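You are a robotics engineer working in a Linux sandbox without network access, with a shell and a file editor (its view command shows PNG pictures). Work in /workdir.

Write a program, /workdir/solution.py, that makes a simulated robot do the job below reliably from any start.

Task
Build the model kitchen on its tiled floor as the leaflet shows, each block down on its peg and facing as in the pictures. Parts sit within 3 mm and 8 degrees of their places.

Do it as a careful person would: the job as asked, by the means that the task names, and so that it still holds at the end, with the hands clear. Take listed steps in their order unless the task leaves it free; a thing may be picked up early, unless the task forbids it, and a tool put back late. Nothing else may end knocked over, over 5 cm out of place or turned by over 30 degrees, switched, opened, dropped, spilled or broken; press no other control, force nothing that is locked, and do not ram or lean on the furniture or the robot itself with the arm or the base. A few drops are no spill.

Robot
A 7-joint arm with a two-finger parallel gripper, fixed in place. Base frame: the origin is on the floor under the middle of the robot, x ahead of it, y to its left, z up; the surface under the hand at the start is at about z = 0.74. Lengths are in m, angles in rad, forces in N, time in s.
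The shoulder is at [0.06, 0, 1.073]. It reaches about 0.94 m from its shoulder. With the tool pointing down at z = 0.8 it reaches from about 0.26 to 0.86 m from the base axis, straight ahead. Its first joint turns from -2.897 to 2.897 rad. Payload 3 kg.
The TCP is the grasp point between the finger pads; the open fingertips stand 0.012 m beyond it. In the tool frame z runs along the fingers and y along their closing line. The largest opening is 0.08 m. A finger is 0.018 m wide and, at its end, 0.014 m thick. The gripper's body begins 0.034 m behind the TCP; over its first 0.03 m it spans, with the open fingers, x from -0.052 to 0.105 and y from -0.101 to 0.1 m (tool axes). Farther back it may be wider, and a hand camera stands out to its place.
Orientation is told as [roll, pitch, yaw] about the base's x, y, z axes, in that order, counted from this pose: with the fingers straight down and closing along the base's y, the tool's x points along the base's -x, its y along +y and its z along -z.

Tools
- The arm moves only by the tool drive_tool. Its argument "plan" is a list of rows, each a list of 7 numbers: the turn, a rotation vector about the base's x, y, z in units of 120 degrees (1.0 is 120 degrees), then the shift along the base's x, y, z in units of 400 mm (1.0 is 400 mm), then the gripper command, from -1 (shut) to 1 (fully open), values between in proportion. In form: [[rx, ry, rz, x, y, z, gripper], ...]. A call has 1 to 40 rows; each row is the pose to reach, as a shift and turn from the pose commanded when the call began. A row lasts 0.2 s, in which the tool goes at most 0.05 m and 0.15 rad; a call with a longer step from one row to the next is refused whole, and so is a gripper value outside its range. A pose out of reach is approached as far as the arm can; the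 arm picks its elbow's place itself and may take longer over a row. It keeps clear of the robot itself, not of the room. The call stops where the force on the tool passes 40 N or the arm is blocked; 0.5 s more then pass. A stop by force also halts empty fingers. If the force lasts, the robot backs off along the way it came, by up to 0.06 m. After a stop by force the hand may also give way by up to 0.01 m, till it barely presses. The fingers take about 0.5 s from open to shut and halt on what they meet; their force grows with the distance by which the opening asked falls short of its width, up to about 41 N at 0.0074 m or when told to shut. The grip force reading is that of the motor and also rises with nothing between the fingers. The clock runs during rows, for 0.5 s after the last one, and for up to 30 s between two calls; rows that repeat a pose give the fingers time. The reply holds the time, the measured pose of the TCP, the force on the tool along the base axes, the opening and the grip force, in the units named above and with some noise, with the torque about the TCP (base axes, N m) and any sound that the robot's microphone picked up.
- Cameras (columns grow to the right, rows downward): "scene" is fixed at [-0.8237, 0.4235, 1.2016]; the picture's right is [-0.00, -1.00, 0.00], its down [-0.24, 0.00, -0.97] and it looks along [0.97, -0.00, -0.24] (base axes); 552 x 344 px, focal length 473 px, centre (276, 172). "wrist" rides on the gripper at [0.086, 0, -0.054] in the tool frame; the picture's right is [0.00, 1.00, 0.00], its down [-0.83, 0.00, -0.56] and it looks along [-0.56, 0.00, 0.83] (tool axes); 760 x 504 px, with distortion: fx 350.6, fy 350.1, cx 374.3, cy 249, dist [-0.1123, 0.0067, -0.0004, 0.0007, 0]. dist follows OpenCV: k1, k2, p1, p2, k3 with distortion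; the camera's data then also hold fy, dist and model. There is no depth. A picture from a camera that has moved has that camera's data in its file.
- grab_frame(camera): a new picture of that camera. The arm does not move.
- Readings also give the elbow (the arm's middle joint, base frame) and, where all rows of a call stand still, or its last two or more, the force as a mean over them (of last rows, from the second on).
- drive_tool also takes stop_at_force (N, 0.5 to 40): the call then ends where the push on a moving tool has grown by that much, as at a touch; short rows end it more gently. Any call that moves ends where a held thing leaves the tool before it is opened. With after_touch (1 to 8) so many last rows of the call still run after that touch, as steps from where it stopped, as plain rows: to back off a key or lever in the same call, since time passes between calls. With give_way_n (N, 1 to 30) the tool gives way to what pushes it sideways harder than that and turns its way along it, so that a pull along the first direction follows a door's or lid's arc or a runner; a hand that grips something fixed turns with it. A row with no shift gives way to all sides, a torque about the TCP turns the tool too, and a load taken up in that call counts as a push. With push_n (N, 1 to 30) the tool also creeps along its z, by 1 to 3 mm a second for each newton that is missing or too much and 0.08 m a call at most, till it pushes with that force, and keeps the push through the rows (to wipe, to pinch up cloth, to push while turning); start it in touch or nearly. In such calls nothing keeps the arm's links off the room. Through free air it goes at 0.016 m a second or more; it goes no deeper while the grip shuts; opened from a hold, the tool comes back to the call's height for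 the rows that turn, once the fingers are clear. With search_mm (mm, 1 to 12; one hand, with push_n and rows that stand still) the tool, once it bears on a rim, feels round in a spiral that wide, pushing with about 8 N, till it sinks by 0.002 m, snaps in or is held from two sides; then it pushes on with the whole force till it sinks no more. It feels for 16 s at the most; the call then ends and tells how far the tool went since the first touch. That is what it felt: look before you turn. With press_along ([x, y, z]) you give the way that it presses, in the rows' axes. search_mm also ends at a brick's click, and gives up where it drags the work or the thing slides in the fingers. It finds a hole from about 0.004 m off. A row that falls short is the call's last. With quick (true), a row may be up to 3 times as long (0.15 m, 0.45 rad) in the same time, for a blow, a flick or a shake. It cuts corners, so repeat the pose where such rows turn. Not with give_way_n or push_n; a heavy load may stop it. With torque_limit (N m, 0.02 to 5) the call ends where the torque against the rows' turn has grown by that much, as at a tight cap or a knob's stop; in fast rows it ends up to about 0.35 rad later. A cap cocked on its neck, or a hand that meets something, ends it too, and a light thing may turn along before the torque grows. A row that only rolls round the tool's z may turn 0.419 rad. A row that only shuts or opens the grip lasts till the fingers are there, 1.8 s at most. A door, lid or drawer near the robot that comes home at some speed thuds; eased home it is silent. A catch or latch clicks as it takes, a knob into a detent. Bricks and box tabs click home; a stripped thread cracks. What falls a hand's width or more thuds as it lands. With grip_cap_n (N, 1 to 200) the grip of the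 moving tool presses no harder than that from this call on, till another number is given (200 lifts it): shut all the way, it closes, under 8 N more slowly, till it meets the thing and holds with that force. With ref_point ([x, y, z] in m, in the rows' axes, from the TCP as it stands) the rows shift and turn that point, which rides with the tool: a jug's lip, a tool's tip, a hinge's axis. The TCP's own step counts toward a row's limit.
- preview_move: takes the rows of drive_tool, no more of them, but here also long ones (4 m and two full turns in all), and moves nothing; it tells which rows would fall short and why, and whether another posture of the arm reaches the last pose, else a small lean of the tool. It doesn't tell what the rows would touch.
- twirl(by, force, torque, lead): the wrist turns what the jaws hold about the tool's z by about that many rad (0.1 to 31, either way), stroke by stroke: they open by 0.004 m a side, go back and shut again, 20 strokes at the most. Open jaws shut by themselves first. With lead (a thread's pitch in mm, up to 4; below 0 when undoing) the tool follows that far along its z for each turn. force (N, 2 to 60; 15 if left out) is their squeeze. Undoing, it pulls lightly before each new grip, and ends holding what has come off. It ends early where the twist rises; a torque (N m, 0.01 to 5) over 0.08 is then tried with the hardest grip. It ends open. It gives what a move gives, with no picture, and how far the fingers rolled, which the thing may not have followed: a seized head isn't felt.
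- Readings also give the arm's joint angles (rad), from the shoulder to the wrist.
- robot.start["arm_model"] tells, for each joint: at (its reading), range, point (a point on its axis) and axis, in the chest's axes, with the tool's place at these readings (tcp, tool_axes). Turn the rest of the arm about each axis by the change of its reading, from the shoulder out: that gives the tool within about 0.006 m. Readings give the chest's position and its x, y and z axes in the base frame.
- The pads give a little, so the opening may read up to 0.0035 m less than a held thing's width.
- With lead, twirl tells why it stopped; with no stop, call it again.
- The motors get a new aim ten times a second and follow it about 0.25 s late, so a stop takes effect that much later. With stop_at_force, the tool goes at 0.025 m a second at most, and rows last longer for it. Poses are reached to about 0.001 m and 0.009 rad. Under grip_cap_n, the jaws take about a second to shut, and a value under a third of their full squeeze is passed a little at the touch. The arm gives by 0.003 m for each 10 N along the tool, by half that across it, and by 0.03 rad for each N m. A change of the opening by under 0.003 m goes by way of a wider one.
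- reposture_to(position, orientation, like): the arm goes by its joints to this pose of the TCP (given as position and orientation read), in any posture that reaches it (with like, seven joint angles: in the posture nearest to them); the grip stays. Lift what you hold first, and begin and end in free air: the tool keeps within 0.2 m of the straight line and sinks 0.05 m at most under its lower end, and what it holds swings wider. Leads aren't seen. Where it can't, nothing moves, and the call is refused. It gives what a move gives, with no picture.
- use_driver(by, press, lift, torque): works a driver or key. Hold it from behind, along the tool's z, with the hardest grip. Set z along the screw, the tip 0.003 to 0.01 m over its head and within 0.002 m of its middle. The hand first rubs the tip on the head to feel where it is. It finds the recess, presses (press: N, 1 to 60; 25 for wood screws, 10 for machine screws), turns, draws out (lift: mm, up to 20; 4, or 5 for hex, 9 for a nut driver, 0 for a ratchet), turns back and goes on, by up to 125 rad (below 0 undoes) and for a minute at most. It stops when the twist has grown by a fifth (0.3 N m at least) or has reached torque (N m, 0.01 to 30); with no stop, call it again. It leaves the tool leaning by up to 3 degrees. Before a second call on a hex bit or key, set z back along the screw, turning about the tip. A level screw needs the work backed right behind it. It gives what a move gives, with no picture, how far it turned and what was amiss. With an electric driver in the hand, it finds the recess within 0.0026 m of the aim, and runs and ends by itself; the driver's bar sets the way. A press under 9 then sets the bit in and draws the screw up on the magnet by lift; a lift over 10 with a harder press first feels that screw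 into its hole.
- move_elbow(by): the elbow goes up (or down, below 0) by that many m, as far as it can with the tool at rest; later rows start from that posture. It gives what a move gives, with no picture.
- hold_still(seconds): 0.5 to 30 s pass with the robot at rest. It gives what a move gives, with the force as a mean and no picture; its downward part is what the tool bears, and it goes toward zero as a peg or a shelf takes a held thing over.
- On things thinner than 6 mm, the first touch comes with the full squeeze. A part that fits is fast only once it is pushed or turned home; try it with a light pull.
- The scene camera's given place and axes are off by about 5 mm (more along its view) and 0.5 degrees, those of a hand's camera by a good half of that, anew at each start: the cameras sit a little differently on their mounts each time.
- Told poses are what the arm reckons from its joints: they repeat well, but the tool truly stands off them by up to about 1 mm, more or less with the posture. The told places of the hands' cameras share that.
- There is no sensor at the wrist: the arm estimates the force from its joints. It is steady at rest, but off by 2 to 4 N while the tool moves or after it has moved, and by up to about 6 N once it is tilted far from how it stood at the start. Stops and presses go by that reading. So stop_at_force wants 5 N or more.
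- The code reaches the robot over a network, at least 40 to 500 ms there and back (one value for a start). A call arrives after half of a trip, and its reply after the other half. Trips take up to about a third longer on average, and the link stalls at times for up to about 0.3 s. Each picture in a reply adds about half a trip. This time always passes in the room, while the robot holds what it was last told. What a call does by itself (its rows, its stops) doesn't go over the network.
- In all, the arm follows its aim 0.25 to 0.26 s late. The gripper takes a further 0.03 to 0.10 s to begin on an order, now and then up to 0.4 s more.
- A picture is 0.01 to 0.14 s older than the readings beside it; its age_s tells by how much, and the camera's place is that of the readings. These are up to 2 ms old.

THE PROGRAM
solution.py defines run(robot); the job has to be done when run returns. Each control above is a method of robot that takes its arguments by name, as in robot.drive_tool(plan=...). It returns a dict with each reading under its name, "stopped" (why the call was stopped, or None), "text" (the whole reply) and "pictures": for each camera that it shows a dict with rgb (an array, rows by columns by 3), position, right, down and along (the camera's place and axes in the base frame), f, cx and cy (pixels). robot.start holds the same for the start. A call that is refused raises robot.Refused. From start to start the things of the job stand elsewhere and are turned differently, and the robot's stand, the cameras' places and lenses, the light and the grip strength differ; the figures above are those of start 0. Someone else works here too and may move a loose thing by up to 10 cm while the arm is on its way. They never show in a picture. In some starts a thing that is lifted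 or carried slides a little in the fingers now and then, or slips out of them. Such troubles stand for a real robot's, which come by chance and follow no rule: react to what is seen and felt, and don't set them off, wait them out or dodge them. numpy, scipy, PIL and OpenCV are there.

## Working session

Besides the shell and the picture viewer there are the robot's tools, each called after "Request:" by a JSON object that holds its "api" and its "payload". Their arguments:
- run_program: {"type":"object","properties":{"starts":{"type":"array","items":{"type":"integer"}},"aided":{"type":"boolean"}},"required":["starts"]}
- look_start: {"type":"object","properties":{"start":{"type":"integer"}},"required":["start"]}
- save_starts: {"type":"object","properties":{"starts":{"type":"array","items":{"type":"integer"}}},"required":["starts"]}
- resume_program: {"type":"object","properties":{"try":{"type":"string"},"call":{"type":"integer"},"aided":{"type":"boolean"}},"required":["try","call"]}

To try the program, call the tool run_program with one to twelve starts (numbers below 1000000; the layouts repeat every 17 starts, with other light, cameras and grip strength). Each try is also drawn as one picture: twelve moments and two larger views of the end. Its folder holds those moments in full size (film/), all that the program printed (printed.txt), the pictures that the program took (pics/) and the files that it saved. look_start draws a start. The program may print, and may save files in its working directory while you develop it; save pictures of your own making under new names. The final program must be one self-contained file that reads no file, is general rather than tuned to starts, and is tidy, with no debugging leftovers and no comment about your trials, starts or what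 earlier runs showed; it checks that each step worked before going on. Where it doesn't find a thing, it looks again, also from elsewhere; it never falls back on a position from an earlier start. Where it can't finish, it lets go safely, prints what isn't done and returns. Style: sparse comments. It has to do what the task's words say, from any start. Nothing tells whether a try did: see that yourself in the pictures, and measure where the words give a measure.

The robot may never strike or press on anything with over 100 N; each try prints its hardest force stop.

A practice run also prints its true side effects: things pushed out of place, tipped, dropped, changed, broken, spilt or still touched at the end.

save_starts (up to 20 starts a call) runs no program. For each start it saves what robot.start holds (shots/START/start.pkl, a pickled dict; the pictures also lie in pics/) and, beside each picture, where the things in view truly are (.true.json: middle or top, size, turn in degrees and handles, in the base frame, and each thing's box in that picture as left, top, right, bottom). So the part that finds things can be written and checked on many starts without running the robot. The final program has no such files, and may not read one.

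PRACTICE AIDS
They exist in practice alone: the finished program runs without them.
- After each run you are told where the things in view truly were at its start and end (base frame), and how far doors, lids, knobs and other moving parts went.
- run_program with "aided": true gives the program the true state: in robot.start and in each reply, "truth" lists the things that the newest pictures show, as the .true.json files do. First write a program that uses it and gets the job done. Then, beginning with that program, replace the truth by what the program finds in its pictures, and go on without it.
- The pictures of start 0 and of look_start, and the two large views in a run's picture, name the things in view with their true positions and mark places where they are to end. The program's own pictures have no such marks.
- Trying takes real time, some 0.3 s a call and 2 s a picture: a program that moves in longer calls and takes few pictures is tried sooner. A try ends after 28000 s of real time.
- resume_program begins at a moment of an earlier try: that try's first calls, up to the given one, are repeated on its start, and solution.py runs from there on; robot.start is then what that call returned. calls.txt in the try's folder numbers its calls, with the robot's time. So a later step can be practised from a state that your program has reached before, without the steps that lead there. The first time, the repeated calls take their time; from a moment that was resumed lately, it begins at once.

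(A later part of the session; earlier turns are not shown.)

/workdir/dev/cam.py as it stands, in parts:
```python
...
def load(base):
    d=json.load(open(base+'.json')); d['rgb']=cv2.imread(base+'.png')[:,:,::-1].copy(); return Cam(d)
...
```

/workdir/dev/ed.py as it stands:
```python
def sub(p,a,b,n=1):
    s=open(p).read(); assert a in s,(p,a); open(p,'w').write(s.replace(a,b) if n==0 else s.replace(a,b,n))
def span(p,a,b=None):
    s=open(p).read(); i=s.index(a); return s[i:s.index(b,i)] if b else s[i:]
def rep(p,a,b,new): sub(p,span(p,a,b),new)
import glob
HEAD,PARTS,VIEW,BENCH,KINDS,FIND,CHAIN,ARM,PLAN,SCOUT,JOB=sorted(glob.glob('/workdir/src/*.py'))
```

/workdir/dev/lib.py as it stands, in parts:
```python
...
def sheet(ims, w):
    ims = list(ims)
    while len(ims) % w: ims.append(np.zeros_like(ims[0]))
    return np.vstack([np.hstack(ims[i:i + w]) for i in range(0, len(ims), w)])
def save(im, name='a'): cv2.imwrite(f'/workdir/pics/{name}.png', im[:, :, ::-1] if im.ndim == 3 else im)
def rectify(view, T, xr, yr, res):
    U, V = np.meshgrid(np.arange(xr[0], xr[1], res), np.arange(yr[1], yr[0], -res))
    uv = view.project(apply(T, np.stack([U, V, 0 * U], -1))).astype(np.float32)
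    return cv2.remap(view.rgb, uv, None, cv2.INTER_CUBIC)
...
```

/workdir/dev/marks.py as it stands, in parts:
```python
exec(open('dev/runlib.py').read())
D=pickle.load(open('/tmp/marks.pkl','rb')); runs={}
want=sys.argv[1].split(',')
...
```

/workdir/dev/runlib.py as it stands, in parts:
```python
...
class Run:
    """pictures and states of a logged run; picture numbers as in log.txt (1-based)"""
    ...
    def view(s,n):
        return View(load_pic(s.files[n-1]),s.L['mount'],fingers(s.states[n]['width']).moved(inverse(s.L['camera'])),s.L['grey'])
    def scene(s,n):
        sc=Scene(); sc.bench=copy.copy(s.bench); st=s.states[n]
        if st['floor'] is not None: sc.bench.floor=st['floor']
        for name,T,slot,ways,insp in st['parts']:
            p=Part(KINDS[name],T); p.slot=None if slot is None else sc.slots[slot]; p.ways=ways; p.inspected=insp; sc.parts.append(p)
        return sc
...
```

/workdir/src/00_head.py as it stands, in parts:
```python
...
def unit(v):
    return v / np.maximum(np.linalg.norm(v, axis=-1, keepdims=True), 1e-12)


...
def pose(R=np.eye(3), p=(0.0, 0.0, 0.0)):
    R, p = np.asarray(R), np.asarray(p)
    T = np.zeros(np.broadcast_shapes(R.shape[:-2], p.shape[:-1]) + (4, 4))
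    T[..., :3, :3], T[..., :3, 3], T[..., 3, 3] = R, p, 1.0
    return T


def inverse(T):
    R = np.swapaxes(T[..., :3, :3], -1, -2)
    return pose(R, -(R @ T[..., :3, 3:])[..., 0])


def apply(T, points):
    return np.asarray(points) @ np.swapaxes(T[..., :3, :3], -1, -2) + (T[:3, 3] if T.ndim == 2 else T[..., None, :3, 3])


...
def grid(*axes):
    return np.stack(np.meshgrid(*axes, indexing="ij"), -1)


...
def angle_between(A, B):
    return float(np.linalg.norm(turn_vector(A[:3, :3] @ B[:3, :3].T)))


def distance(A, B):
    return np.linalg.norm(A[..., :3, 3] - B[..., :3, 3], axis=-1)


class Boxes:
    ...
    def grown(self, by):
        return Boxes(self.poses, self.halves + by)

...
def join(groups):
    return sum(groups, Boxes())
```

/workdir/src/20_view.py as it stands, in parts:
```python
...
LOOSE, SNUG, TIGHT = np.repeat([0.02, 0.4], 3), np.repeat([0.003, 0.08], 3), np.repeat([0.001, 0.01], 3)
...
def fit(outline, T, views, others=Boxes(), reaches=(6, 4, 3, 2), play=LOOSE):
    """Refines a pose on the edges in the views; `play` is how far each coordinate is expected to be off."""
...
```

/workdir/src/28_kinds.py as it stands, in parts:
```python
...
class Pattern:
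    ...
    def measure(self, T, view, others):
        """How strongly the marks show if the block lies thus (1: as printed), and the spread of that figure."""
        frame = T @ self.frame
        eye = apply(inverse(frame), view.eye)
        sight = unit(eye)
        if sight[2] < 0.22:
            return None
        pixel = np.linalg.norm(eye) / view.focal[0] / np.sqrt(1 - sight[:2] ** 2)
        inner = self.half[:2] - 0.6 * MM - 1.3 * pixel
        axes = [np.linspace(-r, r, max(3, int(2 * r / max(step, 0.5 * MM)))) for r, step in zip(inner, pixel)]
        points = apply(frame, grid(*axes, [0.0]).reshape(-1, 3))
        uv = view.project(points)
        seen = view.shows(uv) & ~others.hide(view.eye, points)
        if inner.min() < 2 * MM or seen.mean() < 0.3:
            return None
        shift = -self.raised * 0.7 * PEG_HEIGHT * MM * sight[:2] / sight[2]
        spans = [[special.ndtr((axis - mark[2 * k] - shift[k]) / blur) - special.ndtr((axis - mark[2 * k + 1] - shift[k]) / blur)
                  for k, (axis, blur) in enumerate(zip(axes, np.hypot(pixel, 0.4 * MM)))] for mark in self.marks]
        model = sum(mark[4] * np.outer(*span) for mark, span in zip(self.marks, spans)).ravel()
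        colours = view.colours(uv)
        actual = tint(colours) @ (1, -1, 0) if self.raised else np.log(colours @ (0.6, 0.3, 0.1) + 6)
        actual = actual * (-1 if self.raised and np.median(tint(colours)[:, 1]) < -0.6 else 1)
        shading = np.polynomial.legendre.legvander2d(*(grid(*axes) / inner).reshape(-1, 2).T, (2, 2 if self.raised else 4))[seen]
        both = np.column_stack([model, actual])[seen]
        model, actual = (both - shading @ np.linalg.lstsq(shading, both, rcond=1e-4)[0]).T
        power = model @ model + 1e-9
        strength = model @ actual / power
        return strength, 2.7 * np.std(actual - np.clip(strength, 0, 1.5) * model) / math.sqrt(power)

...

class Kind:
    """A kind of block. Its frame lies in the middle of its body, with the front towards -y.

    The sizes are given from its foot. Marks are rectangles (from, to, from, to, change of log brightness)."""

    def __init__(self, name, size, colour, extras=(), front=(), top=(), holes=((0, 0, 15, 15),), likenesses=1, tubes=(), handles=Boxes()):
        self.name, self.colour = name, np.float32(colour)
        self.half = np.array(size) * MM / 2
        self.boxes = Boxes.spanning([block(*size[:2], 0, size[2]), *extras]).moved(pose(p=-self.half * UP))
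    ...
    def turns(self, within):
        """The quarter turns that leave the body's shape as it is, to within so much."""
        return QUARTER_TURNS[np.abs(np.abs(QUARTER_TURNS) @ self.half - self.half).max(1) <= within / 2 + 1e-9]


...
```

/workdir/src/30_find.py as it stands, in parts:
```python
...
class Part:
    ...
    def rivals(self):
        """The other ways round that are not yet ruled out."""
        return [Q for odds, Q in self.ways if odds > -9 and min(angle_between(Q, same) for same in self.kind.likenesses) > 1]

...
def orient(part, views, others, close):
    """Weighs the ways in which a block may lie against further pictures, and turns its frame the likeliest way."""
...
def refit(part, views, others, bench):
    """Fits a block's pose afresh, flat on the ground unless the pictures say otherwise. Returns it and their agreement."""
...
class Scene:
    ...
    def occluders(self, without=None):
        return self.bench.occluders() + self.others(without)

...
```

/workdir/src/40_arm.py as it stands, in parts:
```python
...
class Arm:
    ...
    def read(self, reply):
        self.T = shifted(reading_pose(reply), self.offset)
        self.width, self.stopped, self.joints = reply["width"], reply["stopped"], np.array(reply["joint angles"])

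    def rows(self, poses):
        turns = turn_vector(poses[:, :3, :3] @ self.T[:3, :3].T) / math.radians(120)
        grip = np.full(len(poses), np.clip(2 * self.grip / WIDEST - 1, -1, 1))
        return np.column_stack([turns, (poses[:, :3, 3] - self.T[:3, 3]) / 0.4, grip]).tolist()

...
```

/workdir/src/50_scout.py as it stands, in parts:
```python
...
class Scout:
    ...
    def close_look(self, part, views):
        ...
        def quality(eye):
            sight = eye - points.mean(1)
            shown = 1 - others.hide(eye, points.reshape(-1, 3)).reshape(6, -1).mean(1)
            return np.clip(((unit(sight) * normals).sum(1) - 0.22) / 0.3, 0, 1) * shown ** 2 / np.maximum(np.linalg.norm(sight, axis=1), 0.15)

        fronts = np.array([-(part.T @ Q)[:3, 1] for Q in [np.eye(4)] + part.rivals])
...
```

```bash
cd /workdir; K="cupboard,low drawer,wide drawer,larder,fridge,island unit,oven,coffee machine,hood"; python3 dev/marks.py "$K" > /tmp/m0 &
cp src/28_kinds.py /tmp/kinds0.py; sleep 3
python3 - <<'E'
exec(open('dev/ed.py').read())
sub(KINDS,"""        shading = np.polynomial.legendre.legvander2d(*(grid(*axes) / inner).reshape(-1, 2).T, (2, 2 if self.raised else 4))[seen]
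""","""        at = (grid(*axes) / inner).reshape(-1, 2)[seen]
        rims = np.exp((np.hstack([at, -at]) - 1) * np.tile(inner / np.hypot(pixel, 0.001), 2))
        shading = np.hstack([np.polynomial.legendre.legvander2d(*at.T, (2, 2 if self.raised else 4)), rims])
""")
E
python3 dev/marks.py "$K" > /tmp/m1; wait; paste -d'\n' /tmp/m0 /tmp/m1
```

```text
cupboard true wood 13 [0.15 0.28 0.54 0.99 1.14 1.82 1.88] spread 0.05
cupboard true wood 13 [-0.01  0.21  0.42  0.94  1.18  1.78  1.86] spread 0.05
cupboard true mat 29 [0.18 0.25 0.71 0.99 1.33 1.67 1.71] spread 0.06
cupboard true mat 29 [0.12 0.21 0.46 0.81 1.24 1.52 1.63] spread 0.06
cupboard false wood 31 [-0.36 -0.17  0.    0.05  0.11  0.36  0.57] spread 0.05
cupboard false wood 31 [-0.33 -0.27 -0.08 -0.01  0.05  0.28  0.49] spread 0.05
cupboard false mat 50 [-0.06  0.01  0.1   0.15  0.2   0.27  0.31] spread 0.04
cupboard false mat 50 [-0.18 -0.17 -0.04  0.03  0.13  0.2   0.25] spread 0.04
low drawer true wood 15 [0.69 0.87 1.15 1.3  1.43 1.62 1.67] spread 0.06
low drawer true wood 15 [0.62 0.79 1.15 1.32 1.59 1.76 1.87] spread 0.07
low drawer true mat 24 [1.03 1.14 1.29 1.41 1.61 1.79 1.81] spread 0.06
low drawer true mat 24 [1.   1.1  1.37 1.48 1.64 1.8  1.9 ] spread 0.07
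low drawer false wood 16 [-0.05 -0.03 -0.01  0.02  0.05  0.07  0.08] spread 0.03
low drawer false wood 16 [-0.08 -0.07 -0.02  0.02  0.04  0.06  0.06] spread 0.03
low drawer false mat 46 [-0.04 -0.01  0.01  0.02  0.04  0.07  0.11] spread 0.03
low drawer false mat 46 [-0.08 -0.03 -0.    0.02  0.04  0.06  0.07] spread 0.04
wide drawer true wood 1 [1.42 1.42 1.42 1.42 1.42 1.42 1.42] spread 0.04
wide drawer true wood 1 [1.37 1.37 1.37 1.37 1.37 1.37 1.37] spread 0.04
wide drawer true mat 17 [1.21 1.22 1.29 1.36 1.47 1.67 1.7 ] spread 0.03
wide drawer true mat 17 [1.12 1.15 1.24 1.31 1.39 1.66 1.69] spread 0.03
wide drawer false wood 2 [0.03 0.03 0.03 0.04 0.05 0.06 0.06] spread 0.01
wide drawer false wood 2 [0.02 0.02 0.02 0.03 0.03 0.03 0.04] spread 0.01
larder true wood 14 [0.63 0.64 0.69 0.86 0.94 1.19 1.28] spread 0.02
larder true wood 14 [0.62 0.64 0.69 0.85 0.95 1.18 1.27] spread 0.02
larder true mat 25 [0.58 0.6  0.77 0.91 0.97 1.14 1.19] spread 0.02
larder true mat 25 [0.57 0.59 0.75 0.9  0.96 1.12 1.19] spread 0.02
larder false wood 15 [-0.36 -0.14 -0.01  0.01  0.05  0.07  0.12] spread 0.01
larder false wood 15 [-0.36 -0.15 -0.02  0.01  0.04  0.06  0.11] spread 0.01
larder false mat 25 [-0.05 -0.03  0.02  0.04  0.05  0.09  0.1 ] spread 0.01
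larder false mat 25 [-0.04 -0.03  0.02  0.03  0.05  0.08  0.08] spread 0.01
fridge true wood 5 [0.48 0.52 0.67 0.85 0.86 0.98 1.01] spread 0.02
fridge true wood 5 [0.48 0.51 0.65 0.86 0.86 0.99 1.02] spread 0.02
fridge true mat 16 [0.49 0.64 0.86 0.89 0.99 1.09 1.16] spread 0.02
fridge true mat 16 [0.46 0.62 0.83 0.88 0.97 1.08 1.16] spread 0.02
fridge false wood 4 [-0.11 -0.1  -0.07 -0.05 -0.04 -0.02 -0.01] spread 0.02
fridge false wood 4 [-0.1  -0.1  -0.08 -0.07 -0.06 -0.04 -0.03] spread 0.02
fridge false mat 23 [-0.23 -0.09 -0.01  0.05  0.11  0.16  0.29] spread 0.02
fridge false mat 23 [-0.24 -0.08 -0.02  0.04  0.1   0.18  0.29] spread 0.02
island unit true wood 15 [-0.08 -0.04  0.37  0.49  0.62  0.7   0.74] spread 0.05
island unit true wood 15 [0.   0.02 0.39 0.52 0.67 0.77 0.87] spread 0.05
island unit true mat 35 [0.49 0.53 0.65 0.7  0.86 1.   1.11] spread 0.06
island unit true mat 35 [0.47 0.5  0.65 0.76 0.93 1.05 1.16] spread 0.06
island unit false wood 27 [-1.25 -0.29 -0.05 -0.    0.03  0.17  0.25] spread 0.06
island unit false wood 27 [-1.27 -0.32 -0.04  0.    0.03  0.08  0.38] spread 0.05
island unit false mat 43 [-0.13 -0.11 -0.05 -0.03  0.02  0.1   0.25] spread 0.05
island unit false mat 43 [-0.08 -0.05 -0.    0.02  0.06  0.13  0.25] spread 0.04
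oven true wood 6 [0.62 0.66 0.82 0.92 1.04 1.24 1.3 ] spread 0.02
oven true wood 6 [0.7  0.73 0.85 0.91 1.05 1.22 1.26] spread 0.02
oven true mat 12 [1.07 1.08 1.12 1.18 1.29 1.57 1.8 ] spread 0.02
oven true mat 12 [1.08 1.09 1.16 1.22 1.32 1.62 1.82] spread 0.02
oven false wood 13 [-0.01 -0.01 -0.01 -0.    0.01  0.02  0.03] spread 0.0
oven false wood 13 [-0.01 -0.01 -0.01 -0.    0.    0.01  0.01] spread 0.0
oven false mat 14 [-0.03 -0.02 -0.01 -0.    0.01  0.01  0.01] spread 0.0
oven false mat 14 [-0.02 -0.02 -0.01 -0.01  0.    0.01  0.01] spread 0.0
coffee machine true wood 3 [0.85 0.87 0.93 1.01 1.1  1.17 1.18] spread 0.02
coffee machine true wood 3 [0.82 0.84 0.93 1.04 1.14 1.21 1.23] spread 0.02
coffee machine true mat 15 [0.75 0.95 1.27 1.46 1.58 1.77 1.89] spread 0.03
coffee machine true mat 15 [0.76 0.98 1.3  1.49 1.62 1.82 1.97] spread 0.03
coffee machine false wood 7 [-0.03 -0.03 -0.03 -0.02  0.    0.01  0.01] spread 0.01
coffee machine false wood 7 [-0.03 -0.03 -0.03 -0.02 -0.01  0.01  0.01] spread 0.01
coffee machine false mat 11 [-0.02 -0.02 -0.02 -0.01 -0.01 -0.01 -0.01] spread 0.01
coffee machine false mat 11 [-0.03 -0.02 -0.02 -0.02 -0.01 -0.01 -0.01] spread 0.01
hood true wood 9 [0.66 0.73 0.84 0.86 0.88 1.02 1.05] spread 0.02
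hood true wood 9 [0.66 0.74 0.85 0.87 0.89 1.04 1.08] spread 0.02
hood true mat 9 [0.82 0.82 0.87 1.24 1.29 1.4  1.48] spread 0.02
hood true mat 9 [0.83 0.83 0.86 1.26 1.31 1.43 1.5 ] spread 0.02
hood false wood 3 [-0.01 -0.01 -0.01 -0.    0.    0.    0.01] spread 0.0
hood false wood 3 [-0.01 -0.01 -0.01 -0.   -0.    0.    0.  ] spread 0.0
```

```bash
cd /workdir; cp /tmp/kinds0.py src/28_kinds.py; cat > /tmp/t.py <<'E'
exec(open('dev/runlib.py').read())
D=pickle.load(open('/tmp/marks.pkl','rb')); runs={}; ims=[]
for name,kn,T,ns,n1,k in D:
    if kn!='cupboard': continue
    r=runs.setdefault(name,None) or Run(name); runs[name]=r
    sc=r.scene(n1); p=sc.parts[k]; o=sc.occluders(p); kind=p.kind
    for n in ns:
        v=r.view(n); S=fit(kind.plain,T,[v],o,(3,2),TIGHT)
        m=kind.patterns[0].measure(S,v,o.grown(.002))
        if m and m[1]<.2:
            F=S@kind.patterns[0].frame; e=unit(apply(inverse(F),v.eye))
            im=rectify(v,F,(-.024,.024),(-.026,-.008),.0002).astype(float); im=np.uint8(np.clip(im*170/np.median(im[:30,60:180,1]),0,255))
            cv2.putText(im,f'{name[-2:]} {m[0]:.2f} up{math.degrees(math.atan2(e[1],e[2])):.0f} side{math.degrees(math.asin(e[0])):.0f}',(2,14),0,.45,(0,0,255),1); ims.append((m[0],im[:90,:240]))
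ims.sort(key=lambda a:a[0])
save(sheet([a[1] for a in ims],6))
E
python3 /tmp/t.py
```

```text
(no output)
```

View /workdir/pics/a.png

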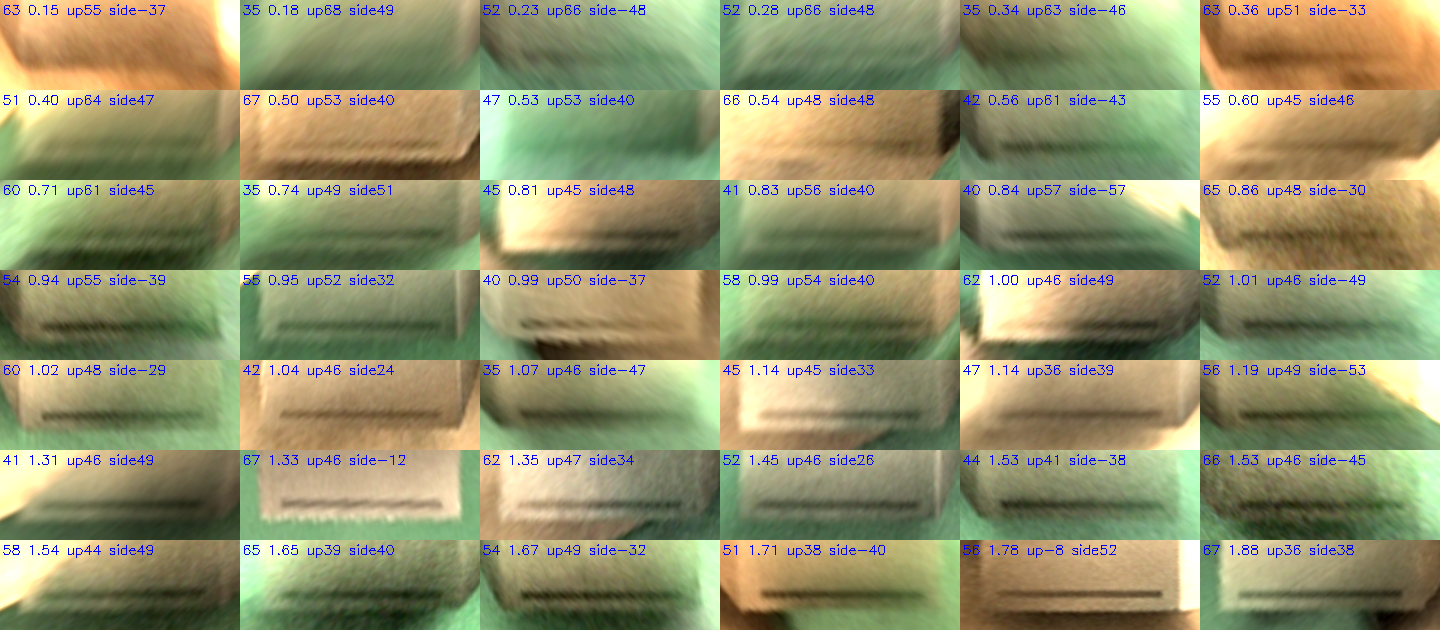

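```bash
cd /workdir; cat > dev/marks2.py <<'E'
exec(open('dev/runlib.py').read())
D=pickle.load(open('/tmp/marks.pkl','rb')); runs={}; rows=[]
for name,kn,T,ns,n1,k in D:
    if not KINDS[kn].patterns or kn in ('scale','tap','splashback'): continue
    r=runs.setdefault(name,None) or Run(name); runs[name]=r
    sc=r.scene(n1); p=sc.parts[k]; o=sc.occluders(p); kind=p.kind; P=kind.patterns[0]
    for n in ns:
        v=r.view(n); S=fit(kind.plain,T,[v],o,(3,2),TIGHT)
        for j,Q in enumerate(sorted(pose(kind.turns(0.004)),key=lambda Q:angle_between(Q,np.eye(4)))):
            m=P.measure(S@Q,v,o.grown(.002))
            if m:
                mid=np.r_[P.marks[:,:2].mean(),P.marks[:,2:4].mean(),0]
                eye=apply(inverse(S@Q@P.frame),v.eye)
                rows.append((kn,j==0,unit(eye)[2],unit(eye-mid)[2],m[0],m[1],name,n))
pickle.dump(rows,open('/tmp/marks2.pkl','wb'))
for kn in sorted(set(r[0] for r in rows)):
    for true in (1,0):
        s=''
        for lo,hi in ((0,.35),(.35,.45),(.45,.55),(.55,.65),(.65,1)):
            a=np.array([r[4] for r in rows if r[0]==kn and r[1]==true and lo<=r[3]<hi and r[5]<.25])
            s+=f' | {len(a):3d} '+(' '.join(f'{x:5.2f}' for x in np.percentile(a,(0,50,100))) if len(a) else ' '*17)
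        print(f'{kn[:8]:8s}',true,s)
E
python3 dev/marks2.py
```

```text
coffee m 1  |   1  0.75  0.75  0.75 |   2  1.04  1.12  1.20 |   5  0.85  1.39  1.59 |  10  1.01  1.49  1.89 |   0                  
coffee m 0  |   9 -0.31  0.01  0.02 |  14 -0.29 -0.01  0.02 |  11 -0.52 -0.02  0.02 |  18 -0.57 -0.31  0.03 |   2 -0.02  0.00  0.02
cupboard 1  |   8  0.18  0.37  0.84 |  15  0.15  0.94  1.54 |  11  0.36  1.02  1.67 |   8  1.04  1.55  1.88 |   0                  
cupboard 0  | 134 -1.54 -0.01  1.10 | 148 -1.18  0.04  1.68 | 228 -1.00  0.01  0.87 | 122 -1.27  0.02  1.80 |  80 -1.70 -0.06  1.16
fridge   1  |   1  0.75  0.75  0.75 |   1  0.49  0.49  0.49 |  13  0.48  0.88  1.07 |   3  0.87  0.89  1.16 |   3  0.69  0.98  1.03
fridge   0  |   4 -0.09 -0.02  0.15 |  16 -0.09 -0.01  0.15 |  19 -0.13 -0.01  0.11 |  17 -0.23 -0.02  0.16 |  19 -0.26 -0.05  0.29
hob      1  |   0                   |   1  1.12  1.12  1.12 |   1  0.93  0.93  0.93 |   9  0.79  1.20  1.53 |   8  1.09  1.24  1.66
hob      0  |   0                   |   2  0.21  0.27  0.34 |   4  0.12  0.19  0.25 |   5  0.25  0.27  0.37 |   8  0.21  0.29  0.48
hood     1  |   0                   |   0                   |  10  0.66  0.85  1.05 |   6  0.84  1.19  1.48 |   2  1.24  1.27  1.29
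hood     0  |   0                   |   2 -0.01 -0.01 -0.01 |  10  0.64  0.85  1.07 |   8 -0.00  1.02  1.41 |   4  0.01  0.60  1.29
island t 1  |   0                   |   0                   |   5  0.35  0.56  0.82 |   6  0.59  0.65  0.94 |  10  0.61  0.67  1.01
island t 0  |   0                   |   0                   |   5 -0.23  0.40  0.66 |   3  0.00  0.39  0.59 |  13  0.16  0.31  0.55
island u 1  |   2  0.16  0.27  0.38 |   1  0.43  0.43  0.43 |  34 -0.08  0.67  1.04 |  12  0.49  0.69  1.11 |   1  0.94  0.94  0.94
island u 0  |  39 -0.21  0.00  0.37 |  35 -1.25  0.06  0.45 | 129 -0.59 -0.02  0.87 | 121 -0.84 -0.03  1.04 |   4 -0.70  0.03  0.17
larder   1  |   1  0.64  0.64  0.64 |   4  0.58  0.71  0.94 |  18  0.63  0.91  1.19 |  10  0.68  0.90  1.16 |   6  0.81  0.92  1.28
larder   0  |  14 -0.14  0.04  0.08 |  15 -0.21  0.04  0.10 |  26 -0.19  0.01  0.08 |  41 -0.36 -0.00  0.08 |  23 -0.26 -0.14  0.12
low draw 1  |   0                   |   9  0.95  1.14  1.39 |  17  0.69  1.48  1.81 |  11  1.25  1.40  1.67 |   2  1.44  1.45  1.46
low draw 0  |  20 -0.16  0.02  0.11 |  27 -0.24  0.03  0.13 |  57 -0.49  0.00  0.27 |  53 -0.48  0.02  0.18 |   5 -0.41  0.05  0.15
oven     1  |   0                   |   3  0.62  1.14  1.30 |   9  0.88  1.09  1.29 |   4  0.79  1.26  1.80 |   2  1.07  1.18  1.30
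oven     0  |   4 -0.01  0.00  0.00 |  27 -0.30  0.00  0.04 |  30 -0.38 -0.00  0.03 |   7 -0.35 -0.01  0.04 |   4 -0.25 -0.07  0.03
wide dra 1  |   0                   |   0                   |   3  1.23  1.39  1.44 |  15  1.21  1.36  1.70 |   0                  
wide dra 0  |   0                   |   1  0.02  0.02  0.02 |  10 -0.01  0.05  0.20 |  11 -0.01  0.06  0.13 |   0                  
```

```bash
cd /workdir; cat > dev/marks3.py <<'E'
exec(open('dev/runlib.py').read())
D=pickle.load(open('/tmp/marks.pkl','rb')); runs={}; res=collections.defaultdict(list)
for name,kn,T,ns,n1,k in D[int(sys.argv[1])::2]:
    if kn in ('scale','tap'): continue
    r=runs.setdefault(name,None) or Run(name); runs[name]=r
    sc=r.scene(n1); p=sc.parts[k]; o=sc.occluders(p)
    s0=r.scene(ns[0]); q=min([x for x in s0.parts if x.kind is p.kind],key=lambda x:distance(x.T,T))
    leads=[]
    for n in ns:
        v=r.view(n); q.views=q.views[-2:]+[v]; q.T=refit(q,q.views,o,sc.bench)[0]
        orient(q,[v],o,True)
        true=max(od for od,Q in q.ways if min(angle_between(q.T@Q,T@s) for s in p.kind.likenesses)<1)
        other=max([od for od,Q in q.ways if min(angle_between(q.T@Q,T@s) for s in p.kind.likenesses)>1])
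        leads.append(round(true-other))
    if min(leads)<0 or leads[-1]<9: print(name[-2:],kn,leads,flush=True)
E
python3 - <<'E'
exec(open('dev/ed.py').read())
rep(KINDS,"        return strength, 2.7 *","class Kind:",'''        return strength, 2.7 * np.std(actual - np.clip(strength, 0, 1.5) * model) / math.sqrt(power), sight[2]

    def evidence(self, T, view, others):
        """The log odds that the marks are there. Seen at a slant, they fade in the gloss."""
        strength, spread, facing = self.measure(T, view, others) or (0.0, 100.0, 1.0)
        usual = min(2 * facing - 0.3, 1.0)
        there, absent = (1.6 * spread) ** 2 + 0.3 ** 2, (1.6 * spread) ** 2 + 0.08 ** 2
        strength = np.clip(strength, 0.0, 1.3 + spread)
        odds = 0.5 * ((strength - 0.06) ** 2 / absent - (strength - usual) ** 2 / there + math.log(absent / there))
        return self.trust * math.asinh(odds / self.trust)


''')
sub(SCOUT,"""            return np.clip(((unit(sight) * normals).sum(1) - 0.22) / 0.3, 0, 1) * shown ** 2 / np.maximum(np.linalg.norm(sight, axis=1), 0.15)
""","""            facing = np.clip(((unit(sight) * normals).sum(1) - 0.22) / 0.45, 0, 1) ** (1 if len(views) < 2 else 3)
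            return facing * shown ** 2 / np.maximum(np.linalg.norm(sight, axis=1), 0.15)
""")
E
(python3 dev/marks3.py 0 > /tmp/m0 & python3 dev/marks3.py 1 > /tmp/m1; wait); sort -k2 /tmp/m0 /tmp/m1 | paste - - - | column -t -s$'\t'
```

```text
bash: column: command not found
```

```bash
sort -k2 /tmp/m0 /tmp/m1 | paste -d';' - - - 
```

```text
60 cupboard [-1, 9];44 cupboard [-2, 2, 2, 5, 9];63 cupboard [-5, -7, -7, -8]
63 cupboard [1, 1, 2];47 cupboard [1, 6];51 cupboard [3, 6]
42 cupboard [6];66 cupboard [8];67 cupboard [8]
56 island unit [3, 4, 7, 5, 7, 8];51 island unit [6];35 island unit [7]
52 island unit [7];52 island unit [8];40 low drawer [2, 6]
51 low drawer [2];35 low drawer [4, 3];52 low drawer [4]
58 oven [3, 7];;
```

```bash
cd /workdir; python3 - <<'E'
exec(open('dev/ed.py').read())
sub(KINDS,"""        eye = apply(inverse(frame), view.eye)
        sight = unit(eye)
""","""        eye = apply(inverse(frame), view.eye) - (self.marks[:, :2].mean(), self.marks[:, 2:4].mean(), 0)
        sight = unit(eye)
""")
sub(KINDS,"and the spread of that figure.","the spread of that figure, and how squarely they are seen.")
sub(KINDS,'"""How strongly the marks show if the block lies thus (1: as printed), the','"""How strongly the marks show if the block lies thus (1: as printed), the')
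sub(FIND,"if odds > -9 and","if odds > -11 and")
sub('dev/marks3.py','leads[-1]<9','leads[-1]<11')
E
(python3 dev/marks3.py 0 > /tmp/m0 & python3 dev/marks3.py 1 > /tmp/m1; wait); sort -k2 /tmp/m0 /tmp/m1 | paste -d';' - - - 
grep -n -E '^# !!' runs/024_start{56,62,65,66,67,54,58}/log.txt | cut -c1-160
```

```text
60 cupboard [-1, 8];44 cupboard [-2, 2, 2, 4, 7];63 cupboard [-5, -7, -7, -7]
63 cupboard [1, 1, 2];47 cupboard [1, 5];55 cupboard [2, 10]
51 cupboard [2, 5];40 cupboard [3, 10];42 cupboard [6]
67 cupboard [8];66 cupboard [9];44 fridge [3, 5, 10]
45 island unit [10];63 island unit [10];67 island unit [10]
56 island unit [3, 4, 7, 5, 6, 8];35 island unit [6, 10];51 island unit [6]
35 island unit [7];52 island unit [7];41 island unit [8]
52 island unit [8];65 island unit [8];47 island unit [9]
55 island unit [9];56 island unit [9];65 island unit [9]
40 low drawer [2, 6];51 low drawer [2];35 low drawer [4, 3]
52 low drawer [4];41 oven [10];58 oven [10]
58 oven [4, 7];60 splashback [9];63 wide drawer [7]
runs/024_start56/log.txt:853:# !! travel the arm did not get where it was sent
runs/024_start56/log.txt:866:# !! take the island unit could not be reached
runs/024_start62/log.txt:768:# !! put the island unit did not go down
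runs/024_start62/log.txt:863:# !! take the island top lies otherwise than it seemed
runs/024_start62/log.txt:923:# !! take the island top lies otherwise than it seemed
runs/024_start65/log.txt:1052:# !! put the tap did not go down
runs/024_start66/log.txt:894:# !! verify the tap does not sit right
runs/024_start67/log.txt:538:# !! travel the cupboard slipped out of the fingers
runs/024_start54/log.txt:138:# !! track the low drawer is not where it was
runs/024_start54/log.txt:275:# !! check_hold the low drawer slipped out of the fingers
runs/024_start54/log.txt:825:# !! travel the larder slipped out of the fingers
runs/024_start54/log.txt:904:# !! travel the larder slipped out of the fingers
runs/024_start58/log.txt:149:# !! track the wide drawer is not where it was
runs/024_start58/log.txt:440:# !! take the oven slid too far in the fingers
runs/024_start58/log.txt:456:# !! travel the oven slipped out of the fingers
runs/024_start58/log.txt:951:# !! travel the island unit slipped out of the fingers
```

```bash
cd /workdir; sed -n 838,880p runs/024_start56/log.txt | cut -c1-215
```

```text
  520 t=1130 cpu=231 n=1 {'stop_at_force': 8} [0.7502, 0.2526, 0.7878] w 0.0459 F [0.2, -1.8, -1.8] q -0.1 1.1 0.6 1.2 -0.4 1.1 -1.9  
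  521 t=1131 cpu=231 n=2  [0.7499, 0.2527, 0.7874] w 0.0459 F [-0.1, -2.3, -1.1] q -0.1 1.1 0.6 1.2 -0.4 1.1 -1.9  
  522 t=1132 cpu=231 n=2  [0.7487, 0.2517, 0.788] w 0.0459 F [-0.5, -1.5, -2.9] q -0.1 1.1 0.6 1.2 -0.4 1.1 -1.9  
  523 t=1133 cpu=231 n=2  [0.7498, 0.2519, 0.7879] w 0.0459 F [0.8, -3.2, -2.3] q -0.1 1.1 0.6 1.2 -0.4 1.1 -1.9  
  524 t=1135 cpu=231 n=16 {'stop_at_force': 7} [0.7499, 0.2518, 0.7798] w 0.0459 F [1.0, -2.3, 2.4] q -0.1 1.2 0.6 1.2 -0.4 1.1 -1.9 stopped in row 8: the force on the tool changed by as much as was asked; th 
# lower (329.3,160.4,10.0 y1.1 t90.0) => 0.0009 (329.9,160.4,10.9 y-136.0 t89.7)
  525 t=1137 cpu=231 n=1  [0.7499, 0.2518, 0.7798] w 0.0578 F [0.7, -2.1, 1.5] q -0.1 1.2 0.6 1.2 -0.4 1.1 -1.9  
  526 t=1138 cpu=231 n=6  [0.7604, 0.2416, 0.8374] w 0.0578 F [-0.3, -0.5, 0.1] q -0.1 1.1 0.6 1.1 -0.3 1.2 -1.9  
  527 pic 137
#     refit (329.7,160.6,10.9 y11.4 t90.8) 0.8302
#     refit (329.7,160.6,10.9 y11.4 t90.8) 0.8302
# take <island unit (329.7,160.6,10.9 y11.4 t90.8) riv0> grasp(w46 c1.00 at[-3.  0. 12.] z[ 0.87  0.   -0.5 ] x[0.5 0.  0.9])
  528 t=1141 cpu=232 n=0 {'by': 0.3} [0.7604, 0.2419, 0.8381] w 0.0578 F [-0.3, -0.5, -1.4] q 0.1 1.0 0.3 1.1 -0.0 1.1 -2.1  
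  529 t=1149 cpu=232 n=32  [0.7247, 0.2759, 0.8313] w 0.0677 F [-0.1, -0.2, 0.7] q 1.0 0.9 -0.6 1.6 0.1 0.6 0.9  
  530 t=1151 cpu=232 n=8  [0.7207, 0.285, 0.8376] w 0.0677 F [0.4, -0.9, 1.0] q 1.1 1.0 -0.8 1.6 0.1 0.6 1.3  
# !! travel the arm did not get where it was sent
  531 t=1153 cpu=232 n=7 {'stop_at_force': 8} [0.7174, 0.2833, 0.8594] w 0.0677 F [1.1, -1.5, 0.1] q 1.1 0.9 -0.8 1.6 0.1 0.6 1.3  
  532 t=1154 cpu=232 n=2 {'stop_at_force': 8} [0.7217, 0.2852, 0.8678] w 0.0677 F [0.7, -1.4, -1.3] q 1.1 0.9 -0.8 1.6 0.1 0.6 1.3  
# take <island unit (329.7,160.6,10.9 y11.4 t90.8) riv0> grasp(w46 c1.00 at[-3.  0. 12.] z[ 0.87  0.   -0.5 ] x[0.5 0.  0.9])
  533 t=1158 cpu=234 n=0 {'by': 0.3} [0.7213, 0.2852, 0.8675] w 0.0677 F [0.5, 0.9, 1.0] q 0.8 0.7 -0.3 1.6 -0.5 0.7 1.7  
  534 t=1160 cpu=234 n=7  [0.7181, 0.2831, 0.8302] w 0.0677 F [-0.3, -0.6, -1.3] q 0.8 0.8 -0.3 1.6 -0.5 0.7 1.7  
  535 pic 138
#     refit (331.2,161.6,11.3 y123.5 t89.6) 0.6760
#     refit (330.6,161.2,11.7 y52.2 t90.5) 0.5892
  536 t=1161 cpu=234 n=1  [0.7217, 0.2802, 0.8272] w 0.0677 F [2.2, 0.5, 0.9] q 0.8 0.8 -0.3 1.6 -0.5 0.7 1.7  
  537 t=1163 cpu=234 n=13 {'stop_at_force': 8} [0.7315, 0.278, 0.8256] w 0.0677 F [0.5, -1.1, -1.0] q 0.7 0.8 -0.3 1.6 -0.5 0.6 1.7 stopped in row 6: the arm was blocked (forearm on something outside); the c 
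  538 t=1164 cpu=234 n=12 {'stop_at_force': 8} [0.7367, 0.2774, 0.8276] w 0.0677 F [-0.3, -0.3, 0.3] q 0.7 0.9 -0.3 1.6 -0.5 0.6 1.7 stopped in row 4: the arm was blocked (forearm on something outside); the c 
  539 t=1166 cpu=234 n=6  [0.7136, 0.2983, 0.8768] w 0.0677 F [0.4, -0.2, 1.3] q 0.8 0.7 -0.3 1.6 -0.5 0.7 1.7  
# !! take the island unit could not be reached
  540 t=1168 cpu=234 n=7 {'stop_at_force': 8} [0.7138, 0.298, 0.907] w 0.0677 F [2.2, 0.0, -1.5] q 0.8 0.7 -0.3 1.6 -0.5 0.8 1.7  
# recover 
  541 t=1169 cpu=234 n=1  [0.7137, 0.2975, 0.937] w 0.0677 F [1.2, -0.9, -1.0] q 0.8 0.6 -0.3 1.6 -0.5 0.8 1.7  
  542 t=1173 cpu=234 n=15  [0.7038, 0.3275, 0.9852] w 0.0799 F [1.9, -1.8, 1.5] q 0.5 0.9 -0.0 0.8 -0.0 1.7 0.8  
  543 pic 139
  544 t=1177 cpu=234 n=16  [0.6737, 0.2378, 0.9835] w 0.0799 F [1.3, 0.1, -2.6] q 0.4 0.5 0.1 1.6 -0.2 1.2 -0.2  
  545 pic 140
  546 t=1180 cpu=234 n=10  [0.734, 0.1766, 0.9832] w 0.0799 F [-0.6, -0.5, -0.5] q 0.2 0.7 0.1 1.2 -0.0 1.4 -0.6  
  547 pic 141
  548 t=1185 cpu=235 n=21  [0.8057, 0.1955, 0.9867] w 0.0799 F [-0.6, -1.1, -0.2] q 0.1 0.8 0.3 1.1 -0.3 1.2 -2.0  
  549 pic 142
  550 t=1189 cpu=235 n=14  [0.7515, 0.3085, 0.9558] w 0.0799 F [2.2, 0.1, -1.4] q 0.5 1.0 0.1 0.8 -0.7 1.5 -1.3  
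  551 pic 143
# update  [ 0.09123632 -0.11917219] [0.57123632 0.36082781] => None missing []
```

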